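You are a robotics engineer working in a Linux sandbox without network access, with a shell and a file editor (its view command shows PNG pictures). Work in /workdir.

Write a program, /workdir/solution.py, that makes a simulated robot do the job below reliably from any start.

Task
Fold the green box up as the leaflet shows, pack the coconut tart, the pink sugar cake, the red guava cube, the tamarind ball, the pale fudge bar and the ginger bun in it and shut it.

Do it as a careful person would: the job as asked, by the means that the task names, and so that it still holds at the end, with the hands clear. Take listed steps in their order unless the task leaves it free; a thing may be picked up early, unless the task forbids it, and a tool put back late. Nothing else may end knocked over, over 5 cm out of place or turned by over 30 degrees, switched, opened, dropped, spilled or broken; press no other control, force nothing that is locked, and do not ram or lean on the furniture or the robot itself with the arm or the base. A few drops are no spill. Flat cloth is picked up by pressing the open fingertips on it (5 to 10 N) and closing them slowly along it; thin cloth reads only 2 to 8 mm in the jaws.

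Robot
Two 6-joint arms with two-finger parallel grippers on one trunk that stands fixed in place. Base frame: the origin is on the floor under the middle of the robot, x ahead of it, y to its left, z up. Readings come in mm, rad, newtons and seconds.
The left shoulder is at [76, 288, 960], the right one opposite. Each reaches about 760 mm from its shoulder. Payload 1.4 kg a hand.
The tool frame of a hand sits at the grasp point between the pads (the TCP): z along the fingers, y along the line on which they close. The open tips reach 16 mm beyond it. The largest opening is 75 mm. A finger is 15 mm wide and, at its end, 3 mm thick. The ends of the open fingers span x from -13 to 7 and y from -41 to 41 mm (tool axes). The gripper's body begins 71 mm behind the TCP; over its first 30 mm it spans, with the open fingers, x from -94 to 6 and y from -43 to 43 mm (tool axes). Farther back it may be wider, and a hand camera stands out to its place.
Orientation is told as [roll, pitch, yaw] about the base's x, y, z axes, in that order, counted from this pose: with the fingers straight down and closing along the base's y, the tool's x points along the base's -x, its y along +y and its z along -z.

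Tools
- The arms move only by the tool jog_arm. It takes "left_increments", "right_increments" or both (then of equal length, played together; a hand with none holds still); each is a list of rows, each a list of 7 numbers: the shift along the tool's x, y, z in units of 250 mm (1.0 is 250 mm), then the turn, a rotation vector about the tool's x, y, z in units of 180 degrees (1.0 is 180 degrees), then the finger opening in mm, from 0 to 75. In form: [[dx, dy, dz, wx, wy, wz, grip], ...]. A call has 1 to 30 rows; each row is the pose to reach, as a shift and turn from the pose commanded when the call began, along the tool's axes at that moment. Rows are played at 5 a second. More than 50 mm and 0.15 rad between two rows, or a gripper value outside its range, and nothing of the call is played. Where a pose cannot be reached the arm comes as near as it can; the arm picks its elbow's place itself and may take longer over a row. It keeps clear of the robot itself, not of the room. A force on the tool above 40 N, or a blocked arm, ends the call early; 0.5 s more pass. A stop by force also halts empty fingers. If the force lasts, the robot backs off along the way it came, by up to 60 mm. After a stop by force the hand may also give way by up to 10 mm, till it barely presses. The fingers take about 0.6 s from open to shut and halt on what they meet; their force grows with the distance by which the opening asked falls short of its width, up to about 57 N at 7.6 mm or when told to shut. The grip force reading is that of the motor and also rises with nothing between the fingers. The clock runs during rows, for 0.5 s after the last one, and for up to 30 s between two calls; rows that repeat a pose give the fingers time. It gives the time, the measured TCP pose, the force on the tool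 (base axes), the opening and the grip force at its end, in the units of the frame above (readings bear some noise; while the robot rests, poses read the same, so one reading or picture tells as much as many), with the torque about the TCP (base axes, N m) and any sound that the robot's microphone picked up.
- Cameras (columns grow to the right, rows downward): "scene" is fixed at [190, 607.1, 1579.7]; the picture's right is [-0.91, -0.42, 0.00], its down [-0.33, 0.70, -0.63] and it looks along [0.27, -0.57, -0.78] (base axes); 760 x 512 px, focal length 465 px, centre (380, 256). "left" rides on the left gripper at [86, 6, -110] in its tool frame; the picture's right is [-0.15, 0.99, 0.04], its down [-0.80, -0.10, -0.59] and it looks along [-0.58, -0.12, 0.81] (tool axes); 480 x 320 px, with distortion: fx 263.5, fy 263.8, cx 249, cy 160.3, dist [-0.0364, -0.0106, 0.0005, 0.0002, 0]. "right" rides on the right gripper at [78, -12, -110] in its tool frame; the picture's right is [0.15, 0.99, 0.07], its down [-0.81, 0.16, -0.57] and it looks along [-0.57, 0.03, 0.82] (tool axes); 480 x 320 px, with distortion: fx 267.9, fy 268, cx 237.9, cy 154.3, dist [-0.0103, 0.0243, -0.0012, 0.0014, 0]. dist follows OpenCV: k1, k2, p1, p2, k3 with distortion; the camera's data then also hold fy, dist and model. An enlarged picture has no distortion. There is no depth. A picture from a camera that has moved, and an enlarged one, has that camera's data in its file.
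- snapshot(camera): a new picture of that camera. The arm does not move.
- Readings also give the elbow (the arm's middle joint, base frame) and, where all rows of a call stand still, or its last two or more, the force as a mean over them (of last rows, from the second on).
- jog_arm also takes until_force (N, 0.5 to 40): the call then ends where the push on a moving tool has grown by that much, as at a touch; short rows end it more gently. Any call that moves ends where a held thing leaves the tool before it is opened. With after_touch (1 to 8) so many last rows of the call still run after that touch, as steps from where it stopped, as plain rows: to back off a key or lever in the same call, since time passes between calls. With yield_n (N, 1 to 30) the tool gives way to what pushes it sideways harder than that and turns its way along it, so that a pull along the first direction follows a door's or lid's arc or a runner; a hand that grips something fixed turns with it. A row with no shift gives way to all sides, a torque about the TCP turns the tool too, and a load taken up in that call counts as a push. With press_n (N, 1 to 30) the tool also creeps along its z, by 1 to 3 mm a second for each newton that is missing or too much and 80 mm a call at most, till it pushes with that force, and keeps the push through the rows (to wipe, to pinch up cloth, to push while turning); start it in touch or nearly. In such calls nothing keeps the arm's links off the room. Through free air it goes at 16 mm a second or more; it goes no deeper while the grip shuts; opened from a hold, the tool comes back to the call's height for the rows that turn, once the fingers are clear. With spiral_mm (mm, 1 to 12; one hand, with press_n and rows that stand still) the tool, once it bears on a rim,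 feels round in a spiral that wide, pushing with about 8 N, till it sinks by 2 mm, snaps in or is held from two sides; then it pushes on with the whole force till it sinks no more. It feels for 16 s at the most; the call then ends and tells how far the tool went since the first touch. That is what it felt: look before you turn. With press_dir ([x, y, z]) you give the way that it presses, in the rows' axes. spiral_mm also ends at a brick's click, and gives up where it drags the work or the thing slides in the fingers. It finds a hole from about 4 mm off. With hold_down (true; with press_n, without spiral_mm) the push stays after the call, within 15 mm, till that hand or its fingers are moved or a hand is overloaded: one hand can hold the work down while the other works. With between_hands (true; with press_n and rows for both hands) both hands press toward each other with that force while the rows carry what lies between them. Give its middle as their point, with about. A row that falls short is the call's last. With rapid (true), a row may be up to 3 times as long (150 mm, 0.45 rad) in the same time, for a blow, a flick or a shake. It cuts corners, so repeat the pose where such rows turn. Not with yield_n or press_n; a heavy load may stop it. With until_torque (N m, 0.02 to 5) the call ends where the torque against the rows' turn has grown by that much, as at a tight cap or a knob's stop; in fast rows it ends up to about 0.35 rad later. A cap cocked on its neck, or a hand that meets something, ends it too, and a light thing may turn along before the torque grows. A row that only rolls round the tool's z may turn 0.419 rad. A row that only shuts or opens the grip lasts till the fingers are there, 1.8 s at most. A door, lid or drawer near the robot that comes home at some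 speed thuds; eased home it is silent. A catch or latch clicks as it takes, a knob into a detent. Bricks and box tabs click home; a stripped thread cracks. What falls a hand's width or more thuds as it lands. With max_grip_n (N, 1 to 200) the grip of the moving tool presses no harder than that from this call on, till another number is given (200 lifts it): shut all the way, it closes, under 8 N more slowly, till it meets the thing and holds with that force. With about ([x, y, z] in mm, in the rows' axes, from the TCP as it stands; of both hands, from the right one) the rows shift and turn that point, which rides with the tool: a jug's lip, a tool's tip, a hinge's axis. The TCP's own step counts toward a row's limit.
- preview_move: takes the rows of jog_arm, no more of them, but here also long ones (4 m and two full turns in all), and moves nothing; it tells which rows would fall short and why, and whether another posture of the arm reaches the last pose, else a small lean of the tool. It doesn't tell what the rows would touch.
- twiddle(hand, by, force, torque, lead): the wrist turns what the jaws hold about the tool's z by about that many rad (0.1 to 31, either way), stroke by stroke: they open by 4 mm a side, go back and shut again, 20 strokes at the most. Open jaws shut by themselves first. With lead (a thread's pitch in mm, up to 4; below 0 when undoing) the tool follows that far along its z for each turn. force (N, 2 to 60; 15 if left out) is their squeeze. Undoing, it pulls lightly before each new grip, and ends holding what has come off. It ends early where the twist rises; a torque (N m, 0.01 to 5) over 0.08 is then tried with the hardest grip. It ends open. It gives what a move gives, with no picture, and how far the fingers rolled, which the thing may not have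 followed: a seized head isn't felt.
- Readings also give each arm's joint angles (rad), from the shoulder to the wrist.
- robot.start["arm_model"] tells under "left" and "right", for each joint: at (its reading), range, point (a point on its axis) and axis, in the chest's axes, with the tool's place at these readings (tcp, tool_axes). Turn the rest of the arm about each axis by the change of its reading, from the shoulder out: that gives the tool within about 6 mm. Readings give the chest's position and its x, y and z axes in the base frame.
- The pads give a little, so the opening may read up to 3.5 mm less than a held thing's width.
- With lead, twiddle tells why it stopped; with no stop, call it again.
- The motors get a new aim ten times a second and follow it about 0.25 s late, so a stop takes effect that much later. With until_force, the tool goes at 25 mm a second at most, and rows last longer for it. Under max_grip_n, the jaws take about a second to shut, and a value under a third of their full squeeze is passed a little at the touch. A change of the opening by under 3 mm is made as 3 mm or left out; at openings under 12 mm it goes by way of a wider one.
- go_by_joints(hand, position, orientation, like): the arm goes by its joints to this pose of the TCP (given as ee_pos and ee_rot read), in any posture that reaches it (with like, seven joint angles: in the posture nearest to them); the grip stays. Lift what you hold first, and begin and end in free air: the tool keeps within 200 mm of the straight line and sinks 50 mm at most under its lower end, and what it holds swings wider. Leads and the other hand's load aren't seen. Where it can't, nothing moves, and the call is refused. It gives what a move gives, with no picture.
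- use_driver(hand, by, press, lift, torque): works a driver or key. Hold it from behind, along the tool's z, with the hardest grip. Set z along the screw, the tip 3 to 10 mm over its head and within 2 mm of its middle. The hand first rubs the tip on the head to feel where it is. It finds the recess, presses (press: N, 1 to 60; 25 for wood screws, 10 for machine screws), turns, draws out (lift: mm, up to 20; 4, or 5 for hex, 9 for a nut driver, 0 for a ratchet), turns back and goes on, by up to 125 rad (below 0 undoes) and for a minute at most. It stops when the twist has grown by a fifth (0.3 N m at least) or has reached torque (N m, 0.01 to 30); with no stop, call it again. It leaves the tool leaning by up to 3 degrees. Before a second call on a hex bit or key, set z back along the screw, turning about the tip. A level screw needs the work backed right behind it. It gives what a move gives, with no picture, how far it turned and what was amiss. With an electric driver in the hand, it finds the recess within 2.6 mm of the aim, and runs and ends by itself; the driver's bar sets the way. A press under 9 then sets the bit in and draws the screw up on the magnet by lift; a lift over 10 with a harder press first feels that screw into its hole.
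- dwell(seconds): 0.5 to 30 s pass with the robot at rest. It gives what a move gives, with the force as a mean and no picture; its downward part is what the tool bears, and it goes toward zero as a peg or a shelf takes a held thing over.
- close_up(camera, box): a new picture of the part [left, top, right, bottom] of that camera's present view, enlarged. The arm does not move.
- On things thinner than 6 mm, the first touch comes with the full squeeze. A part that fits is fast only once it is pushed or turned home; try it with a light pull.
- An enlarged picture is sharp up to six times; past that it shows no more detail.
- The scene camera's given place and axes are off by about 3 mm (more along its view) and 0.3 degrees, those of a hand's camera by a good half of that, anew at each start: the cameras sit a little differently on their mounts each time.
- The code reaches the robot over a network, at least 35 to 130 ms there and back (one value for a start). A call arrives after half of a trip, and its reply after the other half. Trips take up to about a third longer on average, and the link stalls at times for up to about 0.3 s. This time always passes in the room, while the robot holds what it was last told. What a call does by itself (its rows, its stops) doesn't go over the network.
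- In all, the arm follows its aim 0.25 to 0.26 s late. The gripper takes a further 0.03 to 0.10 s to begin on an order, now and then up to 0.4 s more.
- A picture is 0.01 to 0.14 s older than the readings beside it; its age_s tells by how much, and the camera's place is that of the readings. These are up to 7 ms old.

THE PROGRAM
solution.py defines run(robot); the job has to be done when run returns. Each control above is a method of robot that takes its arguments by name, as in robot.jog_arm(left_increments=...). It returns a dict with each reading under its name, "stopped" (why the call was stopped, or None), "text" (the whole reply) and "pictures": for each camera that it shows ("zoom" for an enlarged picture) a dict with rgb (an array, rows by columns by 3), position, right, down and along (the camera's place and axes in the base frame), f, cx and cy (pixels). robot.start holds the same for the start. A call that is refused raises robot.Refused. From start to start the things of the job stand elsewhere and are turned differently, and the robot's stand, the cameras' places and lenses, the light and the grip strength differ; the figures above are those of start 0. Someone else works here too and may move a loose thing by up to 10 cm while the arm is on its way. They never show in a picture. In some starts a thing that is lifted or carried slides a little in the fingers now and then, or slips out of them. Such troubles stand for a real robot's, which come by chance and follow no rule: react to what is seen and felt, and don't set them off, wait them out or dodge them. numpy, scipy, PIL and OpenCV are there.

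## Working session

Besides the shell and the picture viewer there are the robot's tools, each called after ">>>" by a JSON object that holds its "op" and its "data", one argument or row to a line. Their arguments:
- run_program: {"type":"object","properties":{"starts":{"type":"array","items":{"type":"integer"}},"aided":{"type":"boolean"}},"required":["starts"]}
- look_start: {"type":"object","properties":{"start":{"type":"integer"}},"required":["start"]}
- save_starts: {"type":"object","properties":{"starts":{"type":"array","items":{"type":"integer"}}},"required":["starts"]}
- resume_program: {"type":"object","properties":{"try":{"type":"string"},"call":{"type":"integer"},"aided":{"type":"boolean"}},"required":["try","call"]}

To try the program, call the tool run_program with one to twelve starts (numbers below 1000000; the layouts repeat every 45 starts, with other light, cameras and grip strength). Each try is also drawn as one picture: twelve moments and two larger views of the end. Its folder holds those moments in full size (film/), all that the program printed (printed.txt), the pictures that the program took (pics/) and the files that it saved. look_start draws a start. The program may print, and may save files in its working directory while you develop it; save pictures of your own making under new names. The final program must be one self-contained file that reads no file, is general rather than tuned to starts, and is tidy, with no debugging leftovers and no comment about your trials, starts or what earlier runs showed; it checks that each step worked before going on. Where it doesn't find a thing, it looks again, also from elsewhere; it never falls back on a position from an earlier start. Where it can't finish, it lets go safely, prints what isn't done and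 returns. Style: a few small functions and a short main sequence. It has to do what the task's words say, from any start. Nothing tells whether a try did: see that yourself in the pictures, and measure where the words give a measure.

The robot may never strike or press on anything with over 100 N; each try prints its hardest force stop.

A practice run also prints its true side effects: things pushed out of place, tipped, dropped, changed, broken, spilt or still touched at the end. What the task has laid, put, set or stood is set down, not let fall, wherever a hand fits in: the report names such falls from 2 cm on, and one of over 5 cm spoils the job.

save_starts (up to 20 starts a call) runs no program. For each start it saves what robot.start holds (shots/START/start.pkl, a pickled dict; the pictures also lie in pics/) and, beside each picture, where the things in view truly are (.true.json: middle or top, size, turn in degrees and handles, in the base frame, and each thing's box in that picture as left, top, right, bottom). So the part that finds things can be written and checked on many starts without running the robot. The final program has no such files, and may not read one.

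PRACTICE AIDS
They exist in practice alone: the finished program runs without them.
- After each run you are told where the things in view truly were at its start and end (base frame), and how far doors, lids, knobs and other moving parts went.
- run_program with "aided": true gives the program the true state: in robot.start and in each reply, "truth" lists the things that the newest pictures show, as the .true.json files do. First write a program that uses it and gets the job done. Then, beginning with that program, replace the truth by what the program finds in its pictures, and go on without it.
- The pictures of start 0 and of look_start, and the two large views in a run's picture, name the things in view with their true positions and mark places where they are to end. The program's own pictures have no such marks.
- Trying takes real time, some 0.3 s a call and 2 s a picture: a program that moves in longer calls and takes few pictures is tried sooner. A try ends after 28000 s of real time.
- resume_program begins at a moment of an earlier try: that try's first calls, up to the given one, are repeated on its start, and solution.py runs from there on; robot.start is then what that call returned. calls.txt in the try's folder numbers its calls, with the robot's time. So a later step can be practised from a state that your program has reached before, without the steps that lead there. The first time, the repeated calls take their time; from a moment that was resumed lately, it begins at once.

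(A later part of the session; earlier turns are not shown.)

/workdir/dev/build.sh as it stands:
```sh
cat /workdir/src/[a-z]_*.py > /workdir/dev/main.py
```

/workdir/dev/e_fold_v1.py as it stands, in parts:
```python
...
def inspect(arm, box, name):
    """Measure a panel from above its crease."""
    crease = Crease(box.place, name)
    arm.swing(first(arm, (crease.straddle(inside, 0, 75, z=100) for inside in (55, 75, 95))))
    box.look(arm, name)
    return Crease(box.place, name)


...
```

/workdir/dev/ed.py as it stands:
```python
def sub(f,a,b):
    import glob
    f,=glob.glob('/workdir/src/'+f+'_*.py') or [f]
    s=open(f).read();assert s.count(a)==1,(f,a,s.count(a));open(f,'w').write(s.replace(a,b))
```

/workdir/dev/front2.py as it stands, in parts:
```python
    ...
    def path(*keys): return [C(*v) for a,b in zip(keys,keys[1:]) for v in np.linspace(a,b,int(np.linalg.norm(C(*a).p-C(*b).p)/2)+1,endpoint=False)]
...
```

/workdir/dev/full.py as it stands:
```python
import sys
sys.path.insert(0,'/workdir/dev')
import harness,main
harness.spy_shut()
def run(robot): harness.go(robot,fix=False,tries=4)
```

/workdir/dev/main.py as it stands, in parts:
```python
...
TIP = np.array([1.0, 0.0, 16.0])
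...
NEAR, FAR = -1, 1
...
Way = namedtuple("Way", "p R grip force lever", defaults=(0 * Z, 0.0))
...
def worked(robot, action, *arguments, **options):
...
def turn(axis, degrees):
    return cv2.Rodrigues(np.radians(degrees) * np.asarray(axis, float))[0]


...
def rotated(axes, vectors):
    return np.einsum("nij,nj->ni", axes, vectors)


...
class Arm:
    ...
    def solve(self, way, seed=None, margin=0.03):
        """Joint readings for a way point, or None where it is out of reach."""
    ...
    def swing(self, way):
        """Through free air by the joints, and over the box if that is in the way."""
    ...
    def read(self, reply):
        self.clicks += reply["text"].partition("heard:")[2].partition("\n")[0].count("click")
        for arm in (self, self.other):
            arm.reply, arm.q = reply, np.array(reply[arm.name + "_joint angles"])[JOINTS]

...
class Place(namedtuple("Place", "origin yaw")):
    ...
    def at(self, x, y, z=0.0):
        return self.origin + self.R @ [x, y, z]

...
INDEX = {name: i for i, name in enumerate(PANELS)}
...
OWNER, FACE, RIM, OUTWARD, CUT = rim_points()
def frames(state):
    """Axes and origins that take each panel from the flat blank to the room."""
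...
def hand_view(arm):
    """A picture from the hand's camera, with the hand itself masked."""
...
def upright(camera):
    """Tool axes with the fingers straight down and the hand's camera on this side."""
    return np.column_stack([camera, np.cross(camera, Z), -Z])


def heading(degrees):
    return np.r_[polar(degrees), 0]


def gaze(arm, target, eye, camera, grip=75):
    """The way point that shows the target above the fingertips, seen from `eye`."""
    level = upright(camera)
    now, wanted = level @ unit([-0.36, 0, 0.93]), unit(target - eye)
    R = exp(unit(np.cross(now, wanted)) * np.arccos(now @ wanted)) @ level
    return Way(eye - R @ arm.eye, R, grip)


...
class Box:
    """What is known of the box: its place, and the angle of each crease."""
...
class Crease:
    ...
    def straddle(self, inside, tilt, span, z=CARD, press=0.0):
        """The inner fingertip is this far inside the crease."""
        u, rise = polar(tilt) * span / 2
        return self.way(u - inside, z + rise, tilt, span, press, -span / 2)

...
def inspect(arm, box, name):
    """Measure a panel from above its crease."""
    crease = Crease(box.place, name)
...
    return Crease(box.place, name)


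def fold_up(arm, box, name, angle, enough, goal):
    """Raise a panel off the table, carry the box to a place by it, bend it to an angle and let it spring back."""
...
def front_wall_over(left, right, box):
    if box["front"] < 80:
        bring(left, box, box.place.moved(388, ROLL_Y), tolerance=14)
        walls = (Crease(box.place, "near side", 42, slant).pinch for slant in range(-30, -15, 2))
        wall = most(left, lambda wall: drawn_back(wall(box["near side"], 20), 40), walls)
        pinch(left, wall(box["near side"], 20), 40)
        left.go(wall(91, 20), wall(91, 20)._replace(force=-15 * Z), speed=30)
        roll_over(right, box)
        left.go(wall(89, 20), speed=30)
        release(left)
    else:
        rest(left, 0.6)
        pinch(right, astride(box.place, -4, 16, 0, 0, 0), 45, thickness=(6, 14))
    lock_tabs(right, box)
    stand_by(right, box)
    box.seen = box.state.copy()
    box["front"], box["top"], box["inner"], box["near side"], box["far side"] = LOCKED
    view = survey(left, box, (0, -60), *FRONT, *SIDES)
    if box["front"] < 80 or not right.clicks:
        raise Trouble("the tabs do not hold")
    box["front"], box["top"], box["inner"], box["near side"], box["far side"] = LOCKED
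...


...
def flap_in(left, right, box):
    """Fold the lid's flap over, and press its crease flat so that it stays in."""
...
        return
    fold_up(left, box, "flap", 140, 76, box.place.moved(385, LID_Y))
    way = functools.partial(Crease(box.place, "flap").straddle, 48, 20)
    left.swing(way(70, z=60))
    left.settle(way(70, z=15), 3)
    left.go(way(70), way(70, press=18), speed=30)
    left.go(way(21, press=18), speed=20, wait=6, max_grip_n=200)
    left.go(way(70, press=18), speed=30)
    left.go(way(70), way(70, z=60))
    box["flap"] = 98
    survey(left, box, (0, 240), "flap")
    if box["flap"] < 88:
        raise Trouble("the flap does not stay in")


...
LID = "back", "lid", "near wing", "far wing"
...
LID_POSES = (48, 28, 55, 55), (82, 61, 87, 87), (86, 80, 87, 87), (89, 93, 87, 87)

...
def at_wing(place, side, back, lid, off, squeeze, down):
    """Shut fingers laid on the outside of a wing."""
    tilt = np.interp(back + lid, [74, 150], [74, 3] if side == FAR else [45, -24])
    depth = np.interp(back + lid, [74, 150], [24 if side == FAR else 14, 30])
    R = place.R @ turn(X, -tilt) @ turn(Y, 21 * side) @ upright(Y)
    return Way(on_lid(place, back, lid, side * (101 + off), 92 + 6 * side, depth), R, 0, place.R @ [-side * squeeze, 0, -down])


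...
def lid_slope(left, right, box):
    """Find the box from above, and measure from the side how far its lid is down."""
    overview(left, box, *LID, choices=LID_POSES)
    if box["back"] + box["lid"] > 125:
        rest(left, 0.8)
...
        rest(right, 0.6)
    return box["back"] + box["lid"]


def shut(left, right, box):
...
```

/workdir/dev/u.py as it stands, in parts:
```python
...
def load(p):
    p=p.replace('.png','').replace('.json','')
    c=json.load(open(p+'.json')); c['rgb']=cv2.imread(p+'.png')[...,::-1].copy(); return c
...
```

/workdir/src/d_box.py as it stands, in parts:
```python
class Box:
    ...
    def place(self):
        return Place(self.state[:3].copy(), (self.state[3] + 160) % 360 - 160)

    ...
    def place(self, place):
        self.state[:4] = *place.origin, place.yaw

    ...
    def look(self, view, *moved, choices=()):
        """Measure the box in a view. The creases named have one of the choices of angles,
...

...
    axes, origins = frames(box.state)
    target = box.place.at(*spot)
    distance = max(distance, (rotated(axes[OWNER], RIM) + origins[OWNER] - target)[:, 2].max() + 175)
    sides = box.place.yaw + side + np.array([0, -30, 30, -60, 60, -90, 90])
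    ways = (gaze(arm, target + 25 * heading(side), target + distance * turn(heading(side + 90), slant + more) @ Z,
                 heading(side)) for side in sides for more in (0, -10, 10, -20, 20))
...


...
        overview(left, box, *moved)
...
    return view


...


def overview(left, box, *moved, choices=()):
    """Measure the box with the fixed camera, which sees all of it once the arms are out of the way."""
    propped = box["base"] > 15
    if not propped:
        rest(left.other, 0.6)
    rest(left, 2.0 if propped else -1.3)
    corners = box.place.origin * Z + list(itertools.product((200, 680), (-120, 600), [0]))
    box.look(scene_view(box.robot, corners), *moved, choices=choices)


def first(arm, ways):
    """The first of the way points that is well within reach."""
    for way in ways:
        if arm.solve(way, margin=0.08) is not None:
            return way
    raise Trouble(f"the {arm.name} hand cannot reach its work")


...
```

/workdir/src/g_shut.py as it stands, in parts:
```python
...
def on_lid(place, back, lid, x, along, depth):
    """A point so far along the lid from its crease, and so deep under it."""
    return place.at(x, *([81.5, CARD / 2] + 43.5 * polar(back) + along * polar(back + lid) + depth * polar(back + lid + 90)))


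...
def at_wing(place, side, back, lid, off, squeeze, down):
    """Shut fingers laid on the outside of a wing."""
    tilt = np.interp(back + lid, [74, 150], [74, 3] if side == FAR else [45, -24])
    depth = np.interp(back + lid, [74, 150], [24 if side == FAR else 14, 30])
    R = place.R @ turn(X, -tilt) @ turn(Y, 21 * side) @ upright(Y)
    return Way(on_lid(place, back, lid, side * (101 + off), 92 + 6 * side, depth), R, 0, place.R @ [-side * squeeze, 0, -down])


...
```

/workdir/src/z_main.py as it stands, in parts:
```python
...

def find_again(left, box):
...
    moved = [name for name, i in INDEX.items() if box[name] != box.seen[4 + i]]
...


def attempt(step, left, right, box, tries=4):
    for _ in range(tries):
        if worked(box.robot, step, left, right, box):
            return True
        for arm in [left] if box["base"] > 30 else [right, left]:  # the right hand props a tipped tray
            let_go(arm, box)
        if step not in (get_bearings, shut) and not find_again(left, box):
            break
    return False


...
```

View /tmp/m.png

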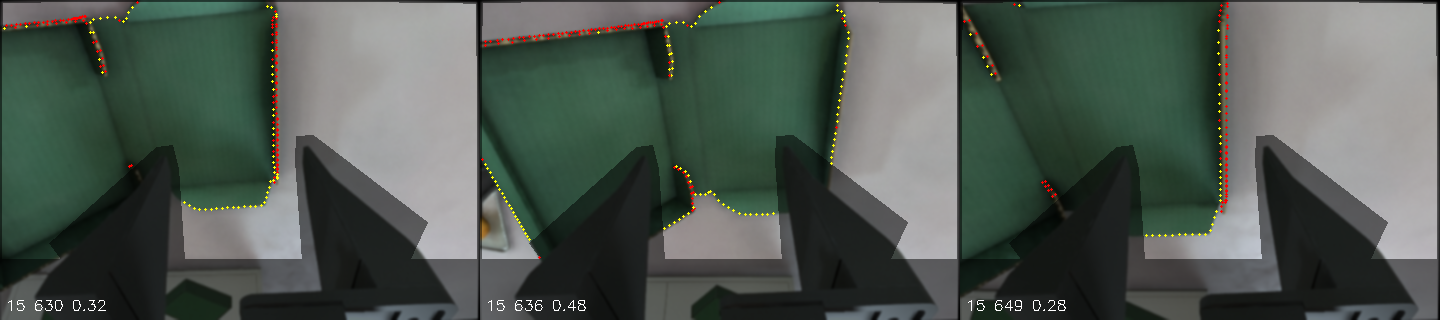

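```bash
cd /workdir/dev && python3 - <<'E'
from ed import sub
s=open('/workdir/src/d_box.py').read()
a=s.index('def survey(');b=s.index('def overview')
s=s[:a]+'''def vantage(arm, box, spot, slant=20, side=180, distance=290):
    """A hand pose that shows a spot on the box, with the camera as nearly as may be on the given side."""
    axes, origins = frames(box.state)
    target = box.place.at(*spot)
    distance = max(distance, (rotated(axes[OWNER], RIM) + origins[OWNER] - target)[:, 2].max() + 175)
    sides = box.place.yaw + side + np.array([0, -30, 30, -60, 60, -90, 90])
    ways = (gaze(arm, target + 25 * heading(side), target + distance * turn(heading(side + 90), slant + more) @ Z,
                 heading(side)) for side in sides for more in (0, -10, 10, -20, 20))
    return first(arm, filter(roomy, ways))


def measure(left, box, way, *moved):
    """Measure the box with the hand's camera from this pose, or else with the fixed one."""
    left.swing(way)
    view = hand_view(left)
    if not worked(box.robot, box.look, view, *moved):
        overview(left, box, *moved)
        left.swing(way)
    return view


def survey(left, box, spot, *moved, **angles):
    return measure(left, box, vantage(left, box, spot, **angles), *moved)


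'''+s[b:]
open('/workdir/src/d_box.py','w').write(s)
sub('e','''    arm.swing(first(arm, (crease.straddle(inside, 0, 75, z=100) for inside in (55, 75, 95))))
    box.look(hand_view(arm), name)
''','''    measure(arm, box, first(arm, (crease.straddle(inside, 0, 75, z=100) for inside in (55, 75, 95))), name)
''')
sub('e','''    fold_up(left, box, "flap", 140''','''    if box["flap"] > 88:
        return
    fold_up(left, box, "flap", 140''')
sub('e','''    box.look(view)
''','''    worked(box.robot, box.look, view)
''')
sub('g','''        survey(right, box, (0, -10, 45), *LID, slant=58, distance=310, choices=LID_POSES[1:])
''','''        right.swing(vantage(right, box, (0, -10, 45), slant=58, distance=310))
        box.look(hand_view(right), *LID, choices=LID_POSES[1:])
''')
sub('g','STANDING, HALF_SHUT, AJAR, SHUT = LID_POSES = (48, 28, 55, 55), (82, 61, 87, 87), (86, 80, 87, 87), (89, 93, 87, 87)','''# Standing, with the wings in, resting on the flap, and shut.
LID_POSES = (48, 28, 55, 55), (82, 61, 87, 87), (86, 80, 87, 87), (89, 93, 87, 87)''')
s=open('/workdir/src/z_main.py').read()
a=s.index('def find_again');b=s.index('def attempt')
s=s[:a]+'''def find_again(left, box):
    """Look for the box with the fixed camera, and then with the hand's."""
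    moved = [name for name, i in INDEX.items() if box[name] != box.seen[4 + i]]
    found = worked(box.robot, overview, left, box, *moved)
    return worked(box.robot, survey, left, box, (0, 170 if box["base"] > 15 else 0), *moved) or found


'''+s[b:]
open('/workdir/src/z_main.py','w').write(s)
E
sh build.sh; cat dry2.py dry3.py; python3 dry2.py 0 | tail -30
```

```text
import sys;sys.path.insert(0,'/workdir/dev')
import main,pickle,traceback
from main import *
BODY=np.array([(x,y,z) for x in(-94,6) for y in(-43,43) for z in(-71,-101)]+[(x,y,z) for x in(66,106) for y in(-20,20) for z in(-100,-130)]+[(-90,y,-47) for y in(-26,26)])-TIP
class Rb:
    Refused=KeyError
    start=pickle.load(open(f'/workdir/shots/{sys.argv[1]}/start.pkl','rb'))
    def __getattr__(s,n): return lambda **k:s.start
def play(s,path,options,others=None):
    if others:
        for a,b in zip(path,others): play(s,[a],{});play(s.other,[b],{})
        return
    where='>'.join([f'{f.name}:{f.lineno}' for f in traceback.extract_stack() if 'main' in f.filename and f.lineno>260][-2:]);rec['n']+=1
    po,Ro=s.other.pose();wo=po+Ro@([-44,0,-166]-TIP);bo=po+BODY@Ro.T
    for q,way in path:
        p,R,_=s.forward(q+s.offset);w=p+R@([-44,0,-166]-TIP);b=p+BODY@R.T
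        for k,v in(('wrists',np.linalg.norm(w-wo)),('z',b[:,2].min()-box.state[2]),('hands',np.linalg.norm(b[:,None]-bo,axis=2).min()),('plate',min(np.linalg.norm(np.maximum(0,b[:,::2]-[165,850]),axis=1).min(),np.linalg.norm(np.maximum(0,w[::2]-[165,850]))-45))): rec[k]=min(rec.get(k,(1e9,)),(round(v),where))
    s.aim,s.way=path[-1];s.q=s.command=s.aim;s.clicks=2
Arm.play=play
Arm.width=property(lambda s:9 if any(f.name in('back_wall_up','lock_tabs') for f in traceback.extract_stack()) else 60 if traceback.extract_stack()[-2].name=='stroke' else 40 if any(f.name=='pack' for f in traceback.extract_stack()) else 2.5)
def cal(arm,state,ways):
    for w in itertools.islice(ways,20): arm.swing(w)
main.calibrate=cal;Box.look=lambda *a,**k:None
Rb.start['pictures']['zoom']=Rb.start['pictures']['scene']
r=Rb();box=Box(r);L,R=Arm(r,'left',box),Arm(r,'right',box);L.other,R.other=R,L
import json
T={}
for c in('scene','left','right'): T.update({t['name']:Sweet(t['name'],np.array(t['centre']),t['yaw'],True) for t in json.load(open(f'/workdir/shots/{sys.argv[1]}/pics/000_{c}.true.json'))['things'] if t['name'] in KINDS})
main.sweets_in=lambda v,z:list(T.values())
_put=main.put
def put(R,way):
    s=min(T.values(),key=lambda s:apart(s.p,R.taken_at.p));T[s.name]=s._replace(p=way.p);_put(R,way)
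main.put=put
main.packed=lambda l,b:(survey(l,b,(8,8),slant=5,side=100,distance=335),rest(l,.8),(sum(inside(b,s) for s in T.values()),np.array([(s.p-b.place.origin)@b.place.R for s in T.values()])))[2]
for st in STEPS:
    if st.__name__ in sys.argv[3:]: continue
    rec=dict(n=0)
    try: st(L,R,box)
    except Trouble as e: print('TROUBLE',e,[f'{f.name}:{f.lineno}' for f in traceback.extract_tb(e.__traceback__)][1:4])
    lim=dict(wrists=190,z=35,hands=70,plate=35)
    print(st.__name__,rec['n'],{k:v for k,v in rec.items() if k in lim and v[0]<lim[k]})
    if st.__name__ in sys.argv[2:3]: break
import sys;sys.path.insert(0,'/workdir/dev')
import main,pickle,traceback
from main import *
BODY=np.array([(x,y,z) for x in(-94,6) for y in(-43,43) for z in(-71,-101)]+[(x,y,z) for x in(66,106) for y in(-20,20) for z in(-100,-130)]+[(-90,y,-47) for y in(-26,26)])-TIP
class Rb:
    Refused=KeyError
    start=pickle.load(open(f'/workdir/shots/{sys.argv[1]}/start.pkl','rb'))
    def __getattr__(s,n): return lambda **k:s.start
def play(s,path,options,others=None):
    if others:
        for a,b in zip(path,others): play(s,[a],{});play(s.other,[b],{})
        return
    s.aim,s.way=path[-1];s.q=s.command=s.aim;s.clicks=2;return
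    where='>'.join([f'{f.name}:{f.lineno}' for f in traceback.extract_stack() if 'main' in f.filename and f.lineno>260][-2:]);rec['n']+=1
    po,Ro=s.other.pose();wo=po+Ro@([-44,0,-166]-TIP);bo=po+BODY@Ro.T
    for q,way in path:
        p,R,_=s.forward(q+s.offset);w=p+R@([-44,0,-166]-TIP);b=p+BODY@R.T
        for k,v in(('wrists',np.linalg.norm(w-wo)),('z',b[:,2].min()-box.state[2]),('hands',np.linalg.norm(b[:,None]-bo,axis=2).min()),('plate',min(np.linalg.norm(np.maximum(0,b[:,::2]-[165,850]),axis=1).min(),np.linalg.norm(np.maximum(0,w[::2]-[165,850]))-45))): rec[k]=min(rec.get(k,(1e9,)),(round(v),where))
    s.aim,s.way=path[-1];s.q=s.command=s.aim;s.clicks=2
Arm.play=play
Arm.width=property(lambda s:9 if any(f.name in('back_wall_up','lock_tabs') for f in traceback.extract_stack()) else 60 if traceback.extract_stack()[-2].name=='stroke' else 40 if any(f.name=='pack' for f in traceback.extract_stack()) else 2.5)
def cal(arm,state,ways):
    for w in itertools.islice(ways,20): arm.swing(w)
main.calibrate=cal;Box.look=lambda *a,**k:None
Rb.start['pictures']['zoom']=Rb.start['pictures']['scene']
r=Rb();box=Box(r);L,R=Arm(r,'left',box),Arm(r,'right',box);L.other,R.other=R,L
import json
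T={}
for c in('scene','left','right'): T.update({t['name']:Sweet(t['name'],np.array(t['centre']),t['yaw'],True) for t in json.load(open(f'/workdir/shots/{sys.argv[1]}/pics/000_{c}.true.json'))['things'] if t['name'] in KINDS})
main.sweets_in=lambda v,z:list(T.values())
_put=main.put
def put(R,way):
    s=min(T.values(),key=lambda s:apart(s.p,R.taken_at.p));T[s.name]=s._replace(p=way.p);_put(R,way)
main.put=put
main.packed=lambda l,b:(survey(l,b,(8,8),slant=5,side=100,distance=335),rest(l,.8),(sum(inside(b,s) for s in T.values()),np.array([(s.p-b.place.origin)@b.place.R for s in T.values()])))[2]

dice=np.random.default_rng(int(sys.argv[2]))
def cal(arm,state,ways):
    arm.offset=dice.normal(size=6)*[.007,.011,.011,.055,.022,.055];arm.shift=dice.normal(size=3)*[8,6,3]
    for w in itertools.islice(ways,4): arm.swing(w)
def look(s,*a):
    if not np.allclose(s.state[:4],getattr(s,'was',0)): s.state[[0,1,3]]+=dice.normal(size=3)*[4,4,1.2]
    s.was=s.state[:4].copy()
    if s['near side']>60 and s['front']<80: s['near side']=dice.uniform(78,86)
    if 60<s['back']+s['lid']<100: s['back'],s['lid']=dice.uniform(44,52),dice.uniform(22,42)
main.calibrate=cal;Box.look=look
for st in STEPS:
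    try: st(L,R,box)
    except Trouble as e: print(*sys.argv[1:],st.__name__,e,[f'{f.name}:{f.lineno}' for f in traceback.extract_tb(e.__traceback__)][1:4],(L.offset*1000)[[3,5]].round(),(R.offset*1000)[[3,5]].round(),box.state[:4].round());break
get_bearings 45 {}
sides_up 93 {'z': (20, 'sides_up:899>fold_up:829'), 'plate': (26, 'catch:796>grip:274')}
ears_in 46 {'z': (29, 'ears_in:970>hold_down:938'), 'hands': (33, 'ears_in:973>ear_in:956')}
front_wall_up 22 {}
front_wall_over 35 {'hands': (42, 'front_wall_over:1104>roll_over:1075')}
back_wall_up 12 {}
wings_up 92 {}
flap_in 53 {'z': (34, 'flap_in:1162>fold_up:829')}
set_down 11 {}
pack 117 {'plate': (11, 'transfer:1356>put:1347')}
lid_over 9 {}
TROUBLE the lid is not shut ['shut:1513']
shut 673 {'plate': (2, 'shut:1512>wings_in:1462')}
```

```bash
cd /workdir/dev && python3 - <<'E'
from ed import sub
stub='''
_n=[0]
def lidlook(s,k):
    if k.get('choices'):
        _n[0]+=len(k['choices'])==4
        for n,a in zip(LID,LID_POSES[[0,0,1,3,3][_n[0]]]): s[n]=a
'''
sub('dry2.py','main.calibrate=cal;Box.look=lambda *a,**k:None',stub+'main.calibrate=cal;Box.look=lambda s,*a,**k:lidlook(s,k)')
sub('dry3.py','def look(s,*a):\n',stub+'def look(s,*a,**k):\n    lidlook(s,k)\n')
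E
cat clr.py; sed -n 1456,1464p main.py
```

```text
import sys;sys.path.insert(0,'/workdir/dev')
import harness,pickle,main,traceback
from main import *
from builtins import print
from scipy.spatial import cKDTree
g=np.moveaxis(np.mgrid[-150:150:4,-176:314:4,:1],0,-1).reshape(-1,3).astype(float);own=panel_at(g);g,own=g[own>=0],own[own>=0]
def cloud(box):
    A,O=frames(box.state);return rotated(A[own],g)+O[own]
def hand(grip):
    P=[(x,s*(grip/2+t),z) for s in(-1,1) for z,xs,ts in((0,(0,),(0,3)),(-20,(-12,7),(0,7)),(-40,(-35,7),(0,16)),(-60,(-65,-30,8),(0,25)),(-76,(-91,-45,10),(0,29))) for x in xs for t in ts]
    B=[(x,y,z) for x in(-94,-70,-45,-20,5) for y in(-45,-20,0,20,45) for z in(-87,-115)]+[(x,y,z) for x in(-75,-15) for y in(-30,30) for z in(-140,-170,-195)]
    C=[(x,y,z) for x in(30,65,105) for y in(-20,20) for z in(-115,-145)]
    return np.array(P+B+C,float),['f']*len(P)+['b']*len(B)+['c']*len(C)
def play(s,path,options,others=None):
    if others: play(s,path,{});play(s.other,others,{});return
    st=[f for f in traceback.extract_stack() if f.filename.endswith('main.py')];T=cKDTree(cloud(box));best=(1e9,)
    for i,(q,way) in enumerate(path):
        p,R,_=s.forward(q+s.offset);H,K=hand(way.grip);d,j=T.query(p+H@R.T);k=d.argmin();best=min(best,(round(d[k]),K[k],list(PANELS)[own[j[k]]],'%d/%d'%(i+1,len(path))))
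    if st[-1].name=='swing' and best[0]<35: print(s.name,'>'.join(f'{f.name}:{f.lineno}' for f in st[-3:-1]),best)
    s.aim,s.way=path[-1];s.q=s.command=s.aim;s.clicks=2
Arm.play=play;Box.look=lambda *a,**k:None
Arm.width=property(lambda s:9 if any(f.name in('back_wall_up','lock_tabs') for f in traceback.extract_stack()) else 60 if traceback.extract_stack()[-2].name=='stroke' else 2.5)
main.hand_view=lambda a:None;harness.say=lambda *a:0
for r in sys.argv[2:]:
    steps=sys.argv[1].split(',')
    L,R,box,_,_=pickle.load(open(f'/workdir/runs/{r}/{steps[0]}.pkl','rb'));print('==',r)
    for n in steps:
        try: getattr(main,n)(L,R,box)
        except Trouble as e: print(e)

def wings_in(left, right, box):
    """Squeeze the wings between both hands and lower the lid until they are between the side walls."""
    bring(left, box, box.place.moved(*CLOSING), tolerance=9)
    place, now, hands = box.place, np.array([box["back"], box["lid"]]), {left: FAR, right: NEAR}
    for arm, side in hands.items():
        arm.swing(at_wing(place, side, *now, 70, 0, 0))
        arm.settle(at_wing(place, side, *now, 38, 0, 0), 3)
    keys = (*now, 28, 0, 0), (*(now + 3), 0, 8, 0), (72, 40, 0, 8, 0), (88, 50, 0, 8, 0.5), (90, 64, 0, 8, 1), (90, 72, 0, 8, 1)
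```

```bash
cd /workdir/dev && cat > t18.py <<'E'
import sys;sys.path.insert(0,'/workdir/dev')
import harness,pickle,main,glob
from main import *
from builtins import print
BODY=np.array([(x,y,z) for x in(-94,6) for y in(-43,43) for z in(-71,-101)]+[(x,y,z) for x in(66,106) for y in(-20,20) for z in(-100,-130)]+[(-90,y,-47) for y in(-26,26)])-TIP
S=[pickle.load(open(f,'rb')) for f in sorted(glob.glob('/workdir/runs/131_*/shut.pkl'))]
def clear(w):
    b=w.p+BODY@w.R.T;c=w.p+w.R@([-44,0,-166]-TIP)
    d=np.linalg.norm(np.maximum(0,b[:,::2]-[165,850]),axis=1)
    return round(d.min()),int(d.argmin()),round(np.linalg.norm(np.maximum(0,c[::2]-[165,850]))-45),c.round()
for C in (420,205,66),(432,205,66),(440,205,66),(432,205,60),(440,205,60):
    out=[];bad=0
    for L,R,box,_,_ in S:
        P=box.place.moved(*C)
        out.append(min((clear(at_wing(P,NEAR,46,26,off,0,0)) for off in(70,38,0)),key=lambda c:min(c[0],c[2])))
        for arm,side in(L,FAR),(R,NEAR):
            for k in (46,26,70),(46,26,0),(72,40,0),(88,50,0),(90,72,0),(90,66,32):
                if arm.solve(at_wing(P,side,*k,0,0),margin=0.08) is None: bad+=1;print('  ',arm.name,k,end='')
    print(C,bad,[min(o[0],o[2]) for o in out],out[0],[round(s[2].state[2]) for s in S])
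E
python3 t18.py
```

```text
   left (90, 66, 32)(420, 205, 66) 1 [1, 0, 12, 14, 10, 4, 17, 1, 7] (1, 12, 110, array([ 129.,   76., 1005.])) [734, 734, 746, 747, 744, 737, 751, 734, 741]
   left (90, 66, 32)   left (90, 66, 32)(432, 205, 66) 2 [1, 0, 12, 14, 10, 4, 17, 1, 7] (1, 12, 110, array([ 141.,   76., 1005.])) [734, 734, 746, 747, 744, 737, 751, 734, 741]
   left (90, 66, 32)   left (90, 66, 32)   left (90, 66, 32)   left (90, 72, 0)   left (90, 66, 32)   left (90, 66, 32)   left (90, 66, 32)(440, 205, 66) 7 [1, 0, 12, 14, 10, 4, 17, 1, 7] (1, 12, 110, array([ 149.,   76., 1005.])) [734, 734, 746, 747, 744, 737, 751, 734, 741]
   left (90, 66, 32)   left (90, 66, 32)   left (90, 66, 32)   left (90, 66, 32)   left (90, 72, 0)   left (90, 66, 32)   left (90, 66, 32)   left (90, 66, 32)   left (90, 66, 32)   left (90, 66, 32)(432, 205, 60) 10 [1, 0, 12, 14, 10, 4, 17, 1, 7] (1, 12, 110, array([ 129.,  107., 1005.])) [734, 734, 746, 747, 744, 737, 751, 734, 741]
   left (90, 66, 32)   left (90, 66, 32)   left (90, 66, 32)   left (90, 72, 0)   left (90, 66, 32)   left (90, 72, 0)   left (90, 66, 32)   left (90, 66, 32)   left (90, 66, 32)   left (90, 66, 32)   left (90, 72, 0)   left (90, 66, 32)(440, 205, 60) 12 [1, 0, 12, 14, 10, 4, 17, 1, 7] (1, 12, 110, array([ 137.,  107., 1005.])) [734, 734, 746, 747, 744, 737, 751, 734, 741]
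```

```bash
cd /workdir/dev && python3 - <<'E'
from ed import sub
s=open('/workdir/src/g_shut.py').read()
a=s.index('    tilt = np.interp(back + lid');b=s.index('def wings_in')
s=s[:a]+'''    ends = ((74, 3), (98, 98), (24, 30)) if side == FAR else ((45, -24), (104, 86), (14, 30))
    tilt, along, depth = (np.interp(back + lid, [74, 150], values) for values in ends)
    return Way(on_lid(place, back, lid, side * (101 + off), along, depth),
               place.R @ turn(X, -tilt) @ turn(Y, 21 * side) @ upright(Y), 0, place.R @ [-side * squeeze, 0, -down])


'''+s[b:]
open('/workdir/src/g_shut.py','w').write(s)
E
sh build.sh; python3 t18.py | head -1; python3 dry2.py 0 | tail -2; for i in 1 2 3 4 5 6; do python3 dry3.py $i $i & [ $((i%2)) = 0 ] && wait; done; cp full.py ../solution.py
```

```text
   left (90, 66, 32)(420, 205, 66) 1 [18, 17, 29, 31, 27, 21, 34, 18, 24] (18, 12, 127, array([ 124.,   78., 1022.])) [734, 734, 746, 747, 744, 737, 751, 734, 741]
lid_over 9 {}
shut 195 {'plate': (24, 'shut:1512>wings_in:1462')}
```

>>> {"op": "run_program", "data": {
  "starts": [12,15,16,19,0,9,11,46,48,50,51,53],
  "aided": true
}}

```text
start 12: the program ran to its end; ended at 1284 s after 644 calls; force stops 2, the hardest at 40 N; side effects: none; picture: runs/137_start12/film.png
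truly, at the start (base frame, mm): green box middle [471.0, 58.0, 732.0], turned 26.0 degrees; coconut tart middle [680.0, -335.0, 745.0], turned -158.0 degrees; green box inside top [471.0, 59.0, 734.0], turned 26.0 degrees; pink sugar cake middle [545.0, -337.0, 746.0], turned -179.0 degrees; red guava cube middle [605.0, -330.0, 747.0], turned -29.0 degrees; tamarind ball middle [540.0, -219.0, 749.0], turned 141.0 degrees; pale fudge bar middle [696.0, -247.0, 746.0], turned 143.0 degrees; ginger bun middle [622.0, -230.0, 746.0], turned -31.0 degrees; green box left side middle [356.0, 1.0, 732.0], turned to 0.0 degrees (shut 90.0, open 0.0); green box left back ear middle [311.0, 93.0, 732.0], turned to 0.0 degrees (shut 90.0, open 0.0); green box left front ear middle [403.0, -93.0, 732.0], turned to 0.0 degrees (shut 90.0, open 0.0); green box left lid wing middle [275.0, 189.0, 732.0], turned to 0.0 degrees (shut 90.0, open 0.0); green box back wall middle [426.0, 150.0, 732.0], turned to -0.0 degrees (shut 90.0, open 0.0); green box front wall middle [517.0, -35.0, 732.0], turned to -0.0 degrees (shut 90.0, open 0.0); green box lid middle [383.0, 238.0, 732.0], turned to -0.0 degrees (shut 90.0, open 0.0); green box wall top middle [528.0, -57.0, 732.0], turned to -0.0 degrees (shut 90.0, open 0.0)
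truly, at the end (base frame, mm): green box middle [395.0, 172.0, 732.0], turned -1.0 degrees; coconut tart middle [680.0, -335.0, 745.0], turned -158.0 degrees; green box inside top [395.0, 173.0, 734.0], turned -1.0 degrees; pink sugar cake middle [545.0, -337.0, 746.0], turned -179.0 degrees; red guava cube middle [605.0, -330.0, 747.0], turned -29.0 degrees; tamarind ball middle [540.0, -219.0, 749.0], turned 141.0 degrees; pale fudge bar middle [696.0, -247.0, 746.0], turned 143.0 degrees; ginger bun middle [622.0, -230.0, 746.0], turned -31.0 degrees; green box inner wall middle [394.0, 85.0, 779.0], turned to 68.4 degrees (shut 90.0, open 0.0); green box wall top middle [394.0, 64.0, 770.0], turned to 42.3 degrees (shut 90.0, open 0.0); green box left side middle [286.0, 173.0, 754.0], turned to 82.0 degrees (shut 90.0, open 0.0); green box left front ear middle [312.0, 93.0, 757.0], turned to 87.3 degrees (shut 90.0, open 0.0); green box front wall middle [394.0, 77.0, 750.0], turned to 52.3 degrees (shut 90.0, open 0.0); green box left back ear middle [311.0, 252.0, 757.0], turned to 86.7 degrees (shut 90.0, open 0.0); green box right front ear middle [475.0, 92.0, 755.0], turned to 88.6 degrees (shut 90.0, open 0.0); green box right side middle [502.0, 171.0, 754.0], turned to 88.3 degrees (shut 90.0, open 0.0)
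truly, parts that move: green box left side turns from 90 (shut) to 0 (open) degrees: 0 at the start, 0 to 136.9 on the way, 82 at the end; green box left back ear turns from 90 (shut) to 0 (open) degrees: 0 at the start, -3.8 to 148.2 on the way, 86.7 at the end; green box left front ear turns from 90 (shut) to 0 (open) degrees: 0 at the start, -3.6 to 149.2 on the way, 87.3 at the end; green box left lid wing turns from 90 (shut) to 0 (open) degrees: 0 at the start, 0 to 0 on the way, 0 at the end; green box back wall turns from 90 (shut) to 0 (open) degrees: -0 at the start, -1.5 to 12.8 on the way, -0 at the end; green box front wall turns from 90 (shut) to 0 (open) degrees: -0 at the start, -2.5 to 90.7 on the way, 52.3 at the end; green box lid turns from 90 (shut) to 0 (open) degrees: -0 at the start, -0 to 4.1 on the way, 0 at the end; green box wall top turns from 90 (shut) to 0 (open) degrees: -0 at the start, -0.1 to 73.4 on the way, 42.3 at the end
FAILED front_wall_over

start 15: the program ran to its end; ended at 1692 s after 853 calls; force stops 1, the hardest at 43 N; side effects: none; picture: runs/137_start15/film.png
truly, at the start (base frame, mm): green box middle [369.0, 193.0, 733.0], turned 10.0 degrees; coconut tart middle [394.0, -237.0, 746.0], turned 177.0 degrees; green box inside top [369.0, 195.0, 735.0], turned 10.0 degrees; pink sugar cake middle [473.0, -268.0, 747.0], turned -83.0 degrees; red guava cube middle [514.0, -157.0, 748.0], turned 89.0 degrees; tamarind ball middle [409.0, -130.0, 750.0], turned 110.0 degrees; pale fudge bar middle [444.0, -80.0, 746.0], turned -91.0 degrees; ginger bun middle [522.0, -73.0, 748.0], turned 18.0 degrees; green box left front ear middle [262.0, 67.0, 733.0], turned to 0.0 degrees (shut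 90.0, open 0.0); green box front wall middle [387.0, 92.0, 733.0], turned to -0.0 degrees (shut 90.0, open 0.0); green box wall top middle [392.0, 67.0, 733.0], turned to -0.0 degrees (shut 90.0, open 0.0); green box inner wall middle [396.0, 43.0, 733.0], turned to 0.0 degrees (shut 90.0, open 0.0); green box left side middle [243.0, 171.0, 733.0], turned to 0.0 degrees (shut 90.0, open 0.0); baking tray middle [460.0, -151.0, 735.0], turned -18.0 degrees; green box right front ear middle [514.0, 112.0, 733.0], turned to 0.0 degrees (shut 90.0, open 0.0); green box left back ear middle [225.0, 272.0, 733.0], turned to 0.0 degrees (shut 90.0, open 0.0)
truly, at the end (base frame, mm): green box middle [419.0, 156.0, 733.0], turned 72.0 degrees; pale fudge bar middle [452.0, 210.0, 745.0], turned -58.0 degrees; green box right lid wing middle [363.0, 299.0, 845.0], turned to 0.8 degrees (shut 90.0, open 0.0); green box lid flap middle [353.0, 178.0, 912.0], turned to 98.2 degrees (shut 90.0, open 0.0); green box lid middle [326.0, 187.0, 842.0], turned to 48.8 degrees (shut 90.0, open 0.0); green box right back ear middle [370.0, 259.0, 755.0], turned to 88.8 degrees (shut 90.0, open 0.0); green box right side middle [452.0, 258.0, 755.0], turned to 88.7 degrees (shut 90.0, open 0.0); green box back wall middle [328.0, 186.0, 750.0], turned to 49.8 degrees (shut 90.0, open 0.0); green box left lid wing middle [292.0, 73.0, 845.0], turned to 5.3 degrees (shut 90.0, open 0.0); baking tray middle [460.0, -151.0, 736.0], turned -18.0 degrees; green box wall top middle [494.0, 132.0, 777.0], turned to 81.0 degrees (shut 90.0, open 0.0); green box inner wall middle [490.0, 133.0, 756.0], turned to 98.0 degrees (shut 90.0, open 0.0); green box front wall middle [497.0, 131.0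, 755.0], turned to 89.4 degrees (shut 90.0, open 0.0)
truly, parts that move: green box left front ear turns from 90 (shut) to 0 (open) degrees: 0 at the start, -1 to 148.7 on the way, 89.5 at the end; green box front wall turns from 90 (shut) to 0 (open) degrees: -0 at the start, -1.9 to 91.4 on the way, 89.4 at the end; green box wall top turns from 90 (shut) to 0 (open) degrees: -0 at the start, -0.1 to 97.2 on the way, 81 at the end; green box inner wall turns from 90 (shut) to 0 (open) degrees: 0 at the start, 0 to 108.9 on the way, 98 at the end; green box left side turns from 90 (shut) to 0 (open) degrees: 0 at the start, 0 to 134.3 on the way, 88.6 at the end; green box right front ear turns from 90 (shut) to 0 (open) degrees: 0 at the start, -38.5 to 149.7 on the way, 89.6 at the end; green box left back ear turns from 90 (shut) to 0 (open) degrees: 0 at the start, -1 to 149.1 on the way, 88.5 at the end; green box back wall turns from 90 (shut) to 0 (open) degrees: -0 at the start, -0.5 to 91.5 on the way, 49.8 at the end
FAILED shut

start 16: the program ran to its end; ended at 2265 s after 1195 calls; force stops 0; side effects: none; picture: runs/137_start16/film.png
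truly, at the start (base frame, mm): green box middle [403.0, 201.0, 741.0], turned -165.0 degrees; coconut tart middle [479.0, -428.0, 753.0], turned -72.0 degrees; green box inside top [403.0, 200.0, 742.0], turned -165.0 degrees; pink sugar cake middle [532.0, -343.0, 756.0], turned -47.0 degrees; red guava cube middle [483.0, -362.0, 756.0], turned 103.0 degrees; tamarind ball middle [446.0, -262.0, 757.0], turned -89.0 degrees; pale fudge bar middle [559.0, -401.0, 754.0], turned 77.0 degrees; ginger bun middle [542.0, -245.0, 755.0], turned -103.0 degrees; green box right back ear middle [306.0, 69.0, 741.0], turned to 0.0 degrees (shut 90.0, open 0.0); green box right lid wing middle [342.0, -27.0, 741.0], turned to 0.0 degrees (shut 90.0, open 0.0); green box right side middle [279.0, 168.0, 741.0], turned to 0.0 degrees (shut 90.0, open 0.0); green box back wall middle [430.0, 101.0, 741.0], turned to -0.0 degrees (shut 90.0, open 0.0); green box lid middle [455.0, 7.0, 741.0], turned to 0.0 degrees (shut 90.0, open 0.0); green box right front ear middle [252.0, 269.0, 741.0], turned to 0.0 degrees (shut 90.0, open 0.0); green box lid flap middle [480.0, -84.0, 741.0], turned to 0.0 degrees (shut 90.0, open 0.0); green box front wall middle [376.0, 301.0, 741.0], turned to -0.0 degrees (shut 90.0, open 0.0)
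truly, at the end (base frame, mm): green box inside top [387.0, 203.0, 742.0], turned 65.0 degrees; green box back wall middle [314.0, 237.0, 762.0], turned to 87.4 degrees (shut 90.0, open 0.0); baking tray middle [508.0, -361.0, 743.0], turned -170.0 degrees; green box right lid wing middle [427.0, 298.0, 764.0], turned to 87.6 degrees (shut 90.0, open 0.0); green box right side middle [433.0, 299.0, 762.0], turned to 90.5 degrees (shut 90.0, open 0.0); green box lid middle [382.0, 205.0, 780.0], turned to 95.2 degrees (shut 90.0, open 0.0); green box wall top middle [460.0, 170.0, 784.0], turned to 82.5 degrees (shut 90.0, open 0.0); green box lid flap middle [448.0, 175.0, 760.0], turned to 99.0 degrees (shut 90.0, open 0.0)
truly, parts that move: green box right back ear turns from 90 (shut) to 0 (open) degrees: 0 at the start, -34.3 to 150.3 on the way, 89.1 at the end; green box right lid wing turns from 90 (shut) to 0 (open) degrees: 0 at the start, -15.2 to 104.3 on the way, 87.6 at the end; green box right side turns from 90 (shut) to 0 (open) degrees: 0 at the start, 0 to 149.4 on the way, 90.5 at the end; green box back wall turns from 90 (shut) to 0 (open) degrees: -0 at the start, -0.4 to 91 on the way, 87.4 at the end; green box lid turns from 90 (shut) to 0 (open) degrees: 0 at the start, -0.4 to 95.3 on the way, 95.2 at the end; green box right front ear turns from 90 (shut) to 0 (open) degrees: 0 at the start, -33.7 to 149.5 on the way, 89.6 at the end; green box lid flap turns from 90 (shut) to 0 (open) degrees: 0 at the start, 0 to 167.4 on the way, 99 at the end; green box front wall turns from 90 (shut) to 0 (open) degrees: -0 at the start, -3.2 to 91.1 on the way, 89.4 at the end

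start 19: the program ran to its end; ended at 1848 s after 904 calls; force stops 0; side effects: none; picture: runs/137_start19/film.png
truly, at the start (base frame, mm): green box middle [465.0, 191.0, 738.0], turned 0.0 degrees; coconut tart middle [565.0, -237.0, 751.0], turned -120.0 degrees; green box inside top [465.0, 192.0, 739.0], turned 0.0 degrees; pink sugar cake middle [420.0, -243.0, 752.0], turned -23.0 degrees; red guava cube middle [477.0, -251.0, 752.0], turned -49.0 degrees; tamarind ball middle [494.0, -178.0, 755.0], turned -77.0 degrees; pale fudge bar middle [553.0, -159.0, 751.0], turned -119.0 degrees; ginger bun middle [406.0, -183.0, 751.0], turned 18.0 degrees; green box left front ear middle [337.0, 85.0, 738.0], turned to 0.0 degrees (shut 90.0, open 0.0); green box left side middle [336.0, 191.0, 738.0], turned to 0.0 degrees (shut 90.0, open 0.0); green box inner wall middle [464.0, 38.0, 738.0], turned to 0.0 degrees (shut 90.0, open 0.0); green box wall top middle [464.0, 62.0, 738.0], turned to -0.0 degrees (shut 90.0, open 0.0); green box front wall middle [464.0, 87.0, 738.0], turned to -0.0 degrees (shut 90.0, open 0.0); baking tray middle [495.0, -197.0, 740.0], turned -85.0 degrees; green box left back ear middle [337.0, 293.0, 738.0], turned to 0.0 degrees (shut 90.0, open 0.0); green box right front ear middle [592.0, 85.0, 738.0], turned to 0.0 degrees (shut 90.0, open 0.0)
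truly, at the end (base frame, mm): green box middle [418.0, 177.0, 738.0], turned 71.0 degrees; coconut tart middle [420.0, 98.0, 750.0], turned 73.0 degrees; red guava cube middle [447.0, 221.0, 751.0], turned 31.0 degrees; tamarind ball middle [434.0, 168.0, 754.0], turned 34.0 degrees; ginger bun middle [401.0, 237.0, 750.0], turned 96.0 degrees; green box right lid wing middle [356.0, 323.0, 848.0], turned to 5.9 degrees (shut 90.0, open 0.0); green box lid flap middle [335.0, 205.0, 919.0], turned to 96.6 degrees (shut 90.0, open 0.0); green box lid middle [316.0, 212.0, 845.0], turned to 46.0 degrees (shut 90.0, open 0.0); green box right back ear middle [370.0, 280.0, 760.0], turned to 87.8 degrees (shut 90.0, open 0.0); green box right side middle [453.0, 278.0, 759.0], turned to 88.7 degrees (shut 90.0, open 0.0); green box back wall middle [327.0, 208.0, 753.0], turned to 46.6 degrees (shut 90.0, open 0.0); green box left lid wing middle [278.0, 100.0, 848.0], turned to 1.5 degrees (shut 90.0, open 0.0); baking tray middle [495.0, -197.0, 740.0], turned -85.0 degrees; green box wall top middle [492.0, 151.0, 781.0], turned to 80.2 degrees (shut 90.0, open 0.0); green box inner wall middle [488.0, 152.0, 761.0], turned to 98.7 degrees (shut 90.0, open 0.0); green box front wall middle [495.0, 150.0, 759.0], turned to 89.4 degrees (shut 90.0, open 0.0)
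truly, parts that move: green box left front ear turns from 90 (shut) to 0 (open) degrees: 0 at the start, -0.7 to 148.8 on the way, 89.5 at the end; green box left side turns from 90 (shut) to 0 (open) degrees: 0 at the start, 0 to 133.7 on the way, 88.7 at the end; green box inner wall turns from 90 (shut) to 0 (open) degrees: 0 at the start, 0 to 110.3 on the way, 98.7 at the end; green box wall top turns from 90 (shut) to 0 (open) degrees: -0 at the start, -0.1 to 96.8 on the way, 80.2 at the end; green box front wall turns from 90 (shut) to 0 (open) degrees: -0 at the start, -1.5 to 91 on the way, 89.4 at the end; green box left back ear turns from 90 (shut) to 0 (open) degrees: 0 at the start, -0.6 to 149.3 on the way, 88.6 at the end; green box right front ear turns from 90 (shut) to 0 (open) degrees: 0 at the start, -41.9 to 149.7 on the way, 89.6 at the end; green box left lid wing turns from 90 (shut) to 0 (open) degrees: 0 at the start, -16.8 to 78 on the way, 1.5 at the end
FAILED shut

start 0: the program ran to its end; ended at 1584 s after 795 calls; force stops 0; side effects: none; picture: runs/137_start0/film.png
truly, at the start (base frame, mm): green box middle [428.0, 93.0, 738.0], turned 19.0 degrees; coconut tart middle [664.0, -187.0, 751.0], turned -24.0 degrees; green box inside top [427.0, 95.0, 739.0], turned 19.0 degrees; pink sugar cake middle [620.0, -255.0, 752.0], turned -53.0 degrees; red guava cube middle [514.0, -202.0, 752.0], turned 165.0 degrees; tamarind ball middle [566.0, -325.0, 753.0], turned 88.0 degrees; pale fudge bar middle [590.0, -146.0, 750.0], turned -166.0 degrees; ginger bun middle [499.0, -278.0, 752.0], turned 173.0 degrees; green box left side middle [307.0, 51.0, 738.0], turned to 0.0 degrees (shut 90.0, open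 0.0); green box left back ear middle [273.0, 149.0, 738.0], turned to 0.0 degrees (shut 90.0, open 0.0); green box left front ear middle [341.0, -48.0, 738.0], turned to 0.0 degrees (shut 90.0, open 0.0); green box back wall middle [394.0, 191.0, 738.0], turned to -0.0 degrees (shut 90.0, open 0.0); green box front wall middle [462.0, -4.0, 738.0], turned to -0.0 degrees (shut 90.0, open 0.0); green box wall top middle [470.0, -28.0, 738.0], turned to -0.0 degrees (shut 90.0, open 0.0); green box left lid wing middle [249.0, 248.0, 738.0], turned to 0.0 degrees (shut 90.0, open 0.0); green box inner wall middle [478.0, -51.0, 738.0], turned to 0.0 degrees (shut 90.0, open 0.0)
truly, at the end (base frame, mm): green box middle [357.0, 164.0, 738.0], turned 1.0 degrees; coconut tart middle [301.0, 141.0, 750.0], turned 11.0 degrees; green box inside top [357.0, 166.0, 739.0], turned 1.0 degrees; pink sugar cake middle [292.0, 193.0, 751.0], turned -34.0 degrees; red guava cube middle [420.0, 143.0, 751.0], turned -129.0 degrees; tamarind ball middle [364.0, 206.0, 752.0], turned 150.0 degrees; pale fudge bar middle [354.0, 138.0, 749.0], turned -124.0 degrees; ginger bun middle [424.0, 212.0, 751.0], turned -137.0 degrees; green box lid flap middle [355.0, 297.0, 920.0], turned to 96.2 degrees (shut 90.0, open 0.0); green box lid middle [355.0, 294.0, 844.0], turned to 26.7 degrees (shut 90.0, open 0.0); green box left lid wing middle [242.0, 282.0, 850.0], turned to 46.2 degrees (shut 90.0, open 0.0); green box right lid wing middle [468.0, 285.0, 850.0], turned to 47.5 degrees (shut 90.0, open 0.0); green box back wall middle [356.0, 260.0, 754.0], turned to 48.3 degrees (shut 90.0, open 0.0); green box left back ear middle [273.0, 242.0, 760.0], turned to 87.8 degrees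 (shut 90.0, open 0.0); green box right back ear middle [438.0, 244.0, 759.0], turned to 89.0 degrees (shut 90.0, open 0.0); green box left side middle [250.0, 162.0, 760.0], turned to 88.5 degrees (shut 90.0, open 0.0)
truly, parts that move: green box left side turns from 90 (shut) to 0 (open) degrees: 0 at the start, 0 to 134.9 on the way, 88.5 at the end; green box left back ear turns from 90 (shut) to 0 (open) degrees: 0 at the start, -1.5 to 147.9 on the way, 87.8 at the end; green box left front ear turns from 90 (shut) to 0 (open) degrees: 0 at the start, -1.3 to 149.4 on the way, 89.7 at the end; green box back wall turns from 90 (shut) to 0 (open) degrees: -0 at the start, -0.7 to 80.1 on the way, 48.3 at the end; green box front wall turns from 90 (shut) to 0 (open) degrees: -0 at the start, -2.2 to 91.1 on the way, 89.4 at the end; green box wall top turns from 90 (shut) to 0 (open) degrees: -0 at the start, -0.1 to 96.8 on the way, 80.5 at the end; green box left lid wing turns from 90 (shut) to 0 (open) degrees: 0 at the start, 0 to 87 on the way, 46.2 at the end; green box inner wall turns from 90 (shut) to 0 (open) degrees: 0 at the start, 0 to 109 on the way, 98.4 at the end
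FAILED shut

start 9: the program ran to its end; ended at 2557 s after 1408 calls; force stops 1, the hardest at 40 N; side effects: sweet box lid is still touched; sweet box left dust is still touched; picture: runs/137_start9/film.png
truly, at the start (base frame, mm): green box middle [392.0, 101.0, 744.0], turned 13.0 degrees; coconut tart middle [536.0, -147.0, 757.0], turned 127.0 degrees; green box inside top [392.0, 102.0, 745.0], turned 13.0 degrees; pink sugar cake middle [569.0, -217.0, 758.0], turned 37.0 degrees; red guava cube middle [490.0, -241.0, 758.0], turned 95.0 degrees; tamarind ball middle [621.0, -266.0, 760.0], turned -51.0 degrees; pale fudge bar middle [468.0, -172.0, 756.0], turned 83.0 degrees; ginger bun middle [550.0, -311.0, 758.0], turned -107.0 degrees; green box left side middle [267.0, 72.0, 744.0], turned to 0.0 degrees (shut 90.0, open 0.0); green box left front ear middle [291.0, -31.0, 744.0], turned to 0.0 degrees (shut 90.0, open 0.0); green box front wall middle [415.0, 0.0, 744.0], turned to -0.0 degrees (shut 90.0, open 0.0); green box left back ear middle [245.0, 172.0, 744.0], turned to 0.0 degrees (shut 90.0, open 0.0); green box wall top middle [421.0, -24.0, 744.0], turned to -0.0 degrees (shut 90.0, open 0.0); green box inner wall middle [426.0, -48.0, 744.0], turned to 0.0 degrees (shut 90.0, open 0.0); green box back wall middle [369.0, 201.0, 744.0], turned to -0.0 degrees (shut 90.0, open 0.0); green box left lid wing middle [231.0, 273.0, 744.0], turned to 0.0 degrees (shut 90.0, open 0.0)
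truly, at the end (base frame, mm): green box right lid wing middle [242.0, 263.0, 788.0], turned to 87.4 degrees (shut 90.0, open 0.0); green box right side middle [246.0, 266.0, 766.0], turned to 89.8 degrees (shut 90.0, open 0.0); green box lid flap middle [293.0, 150.0, 803.0], turned to 98.0 degrees (shut 90.0, open 0.0); green box right back ear middle [165.0, 255.0, 765.0], turned to 89.2 degrees (shut 90.0, open 0.0); green box lid middle [218.0, 163.0, 804.0], turned to 81.7 degrees (shut 90.0, open 0.0); green box wall top middle [305.0, 147.0, 788.0], turned to 78.7 degrees (shut 90.0, open 0.0); green box inner wall middle [301.0, 148.0, 767.0], turned to 100.1 degrees (shut 90.0, open 0.0); green box front wall middle [308.0, 147.0, 766.0], turned to 89.4 degrees (shut 90.0, open 0.0); green box back wall middle [146.0, 175.0, 766.0], turned to 85.7 degrees (shut 90.0, open 0.0); baking tray middle [542.0, -221.0, 746.0], turned 23.0 degrees; green box left lid wing middle [200.0, 46.0, 804.0], turned to 2.2 degrees (shut 90.0, open 0.0)
truly, parts that move: green box left side turns from 90 (shut) to 0 (open) degrees: 0 at the start, 0 to 132.4 on the way, 89 at the end; green box left front ear turns from 90 (shut) to 0 (open) degrees: 0 at the start, -0.7 to 148.7 on the way, 89.9 at the end; green box front wall turns from 90 (shut) to 0 (open) degrees: -0 at the start, -2.5 to 90.9 on the way, 89.4 at the end; green box left back ear turns from 90 (shut) to 0 (open) degrees: 0 at the start, -0.6 to 148.6 on the way, 87.9 at the end; green box wall top turns from 90 (shut) to 0 (open) degrees: -0 at the start, -0.1 to 97.5 on the way, 78.7 at the end; green box inner wall turns from 90 (shut) to 0 (open) degrees: 0 at the start, 0 to 110.1 on the way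, 100.1 at the end; green box back wall turns from 90 (shut) to 0 (open) degrees: -0 at the start, -0.5 to 90.6 on the way, 85.7 at the end; green box left lid wing turns from 90 (shut) to 0 (open) degrees: 0 at the start, -19.7 to 108.7 on the way, 2.2 at the end
FAILED shut

start 11: the program ran to its end; ended at 1558 s after 778 calls; force stops 2, the hardest at 50 N; side effects: none; picture: runs/137_start11/film.png
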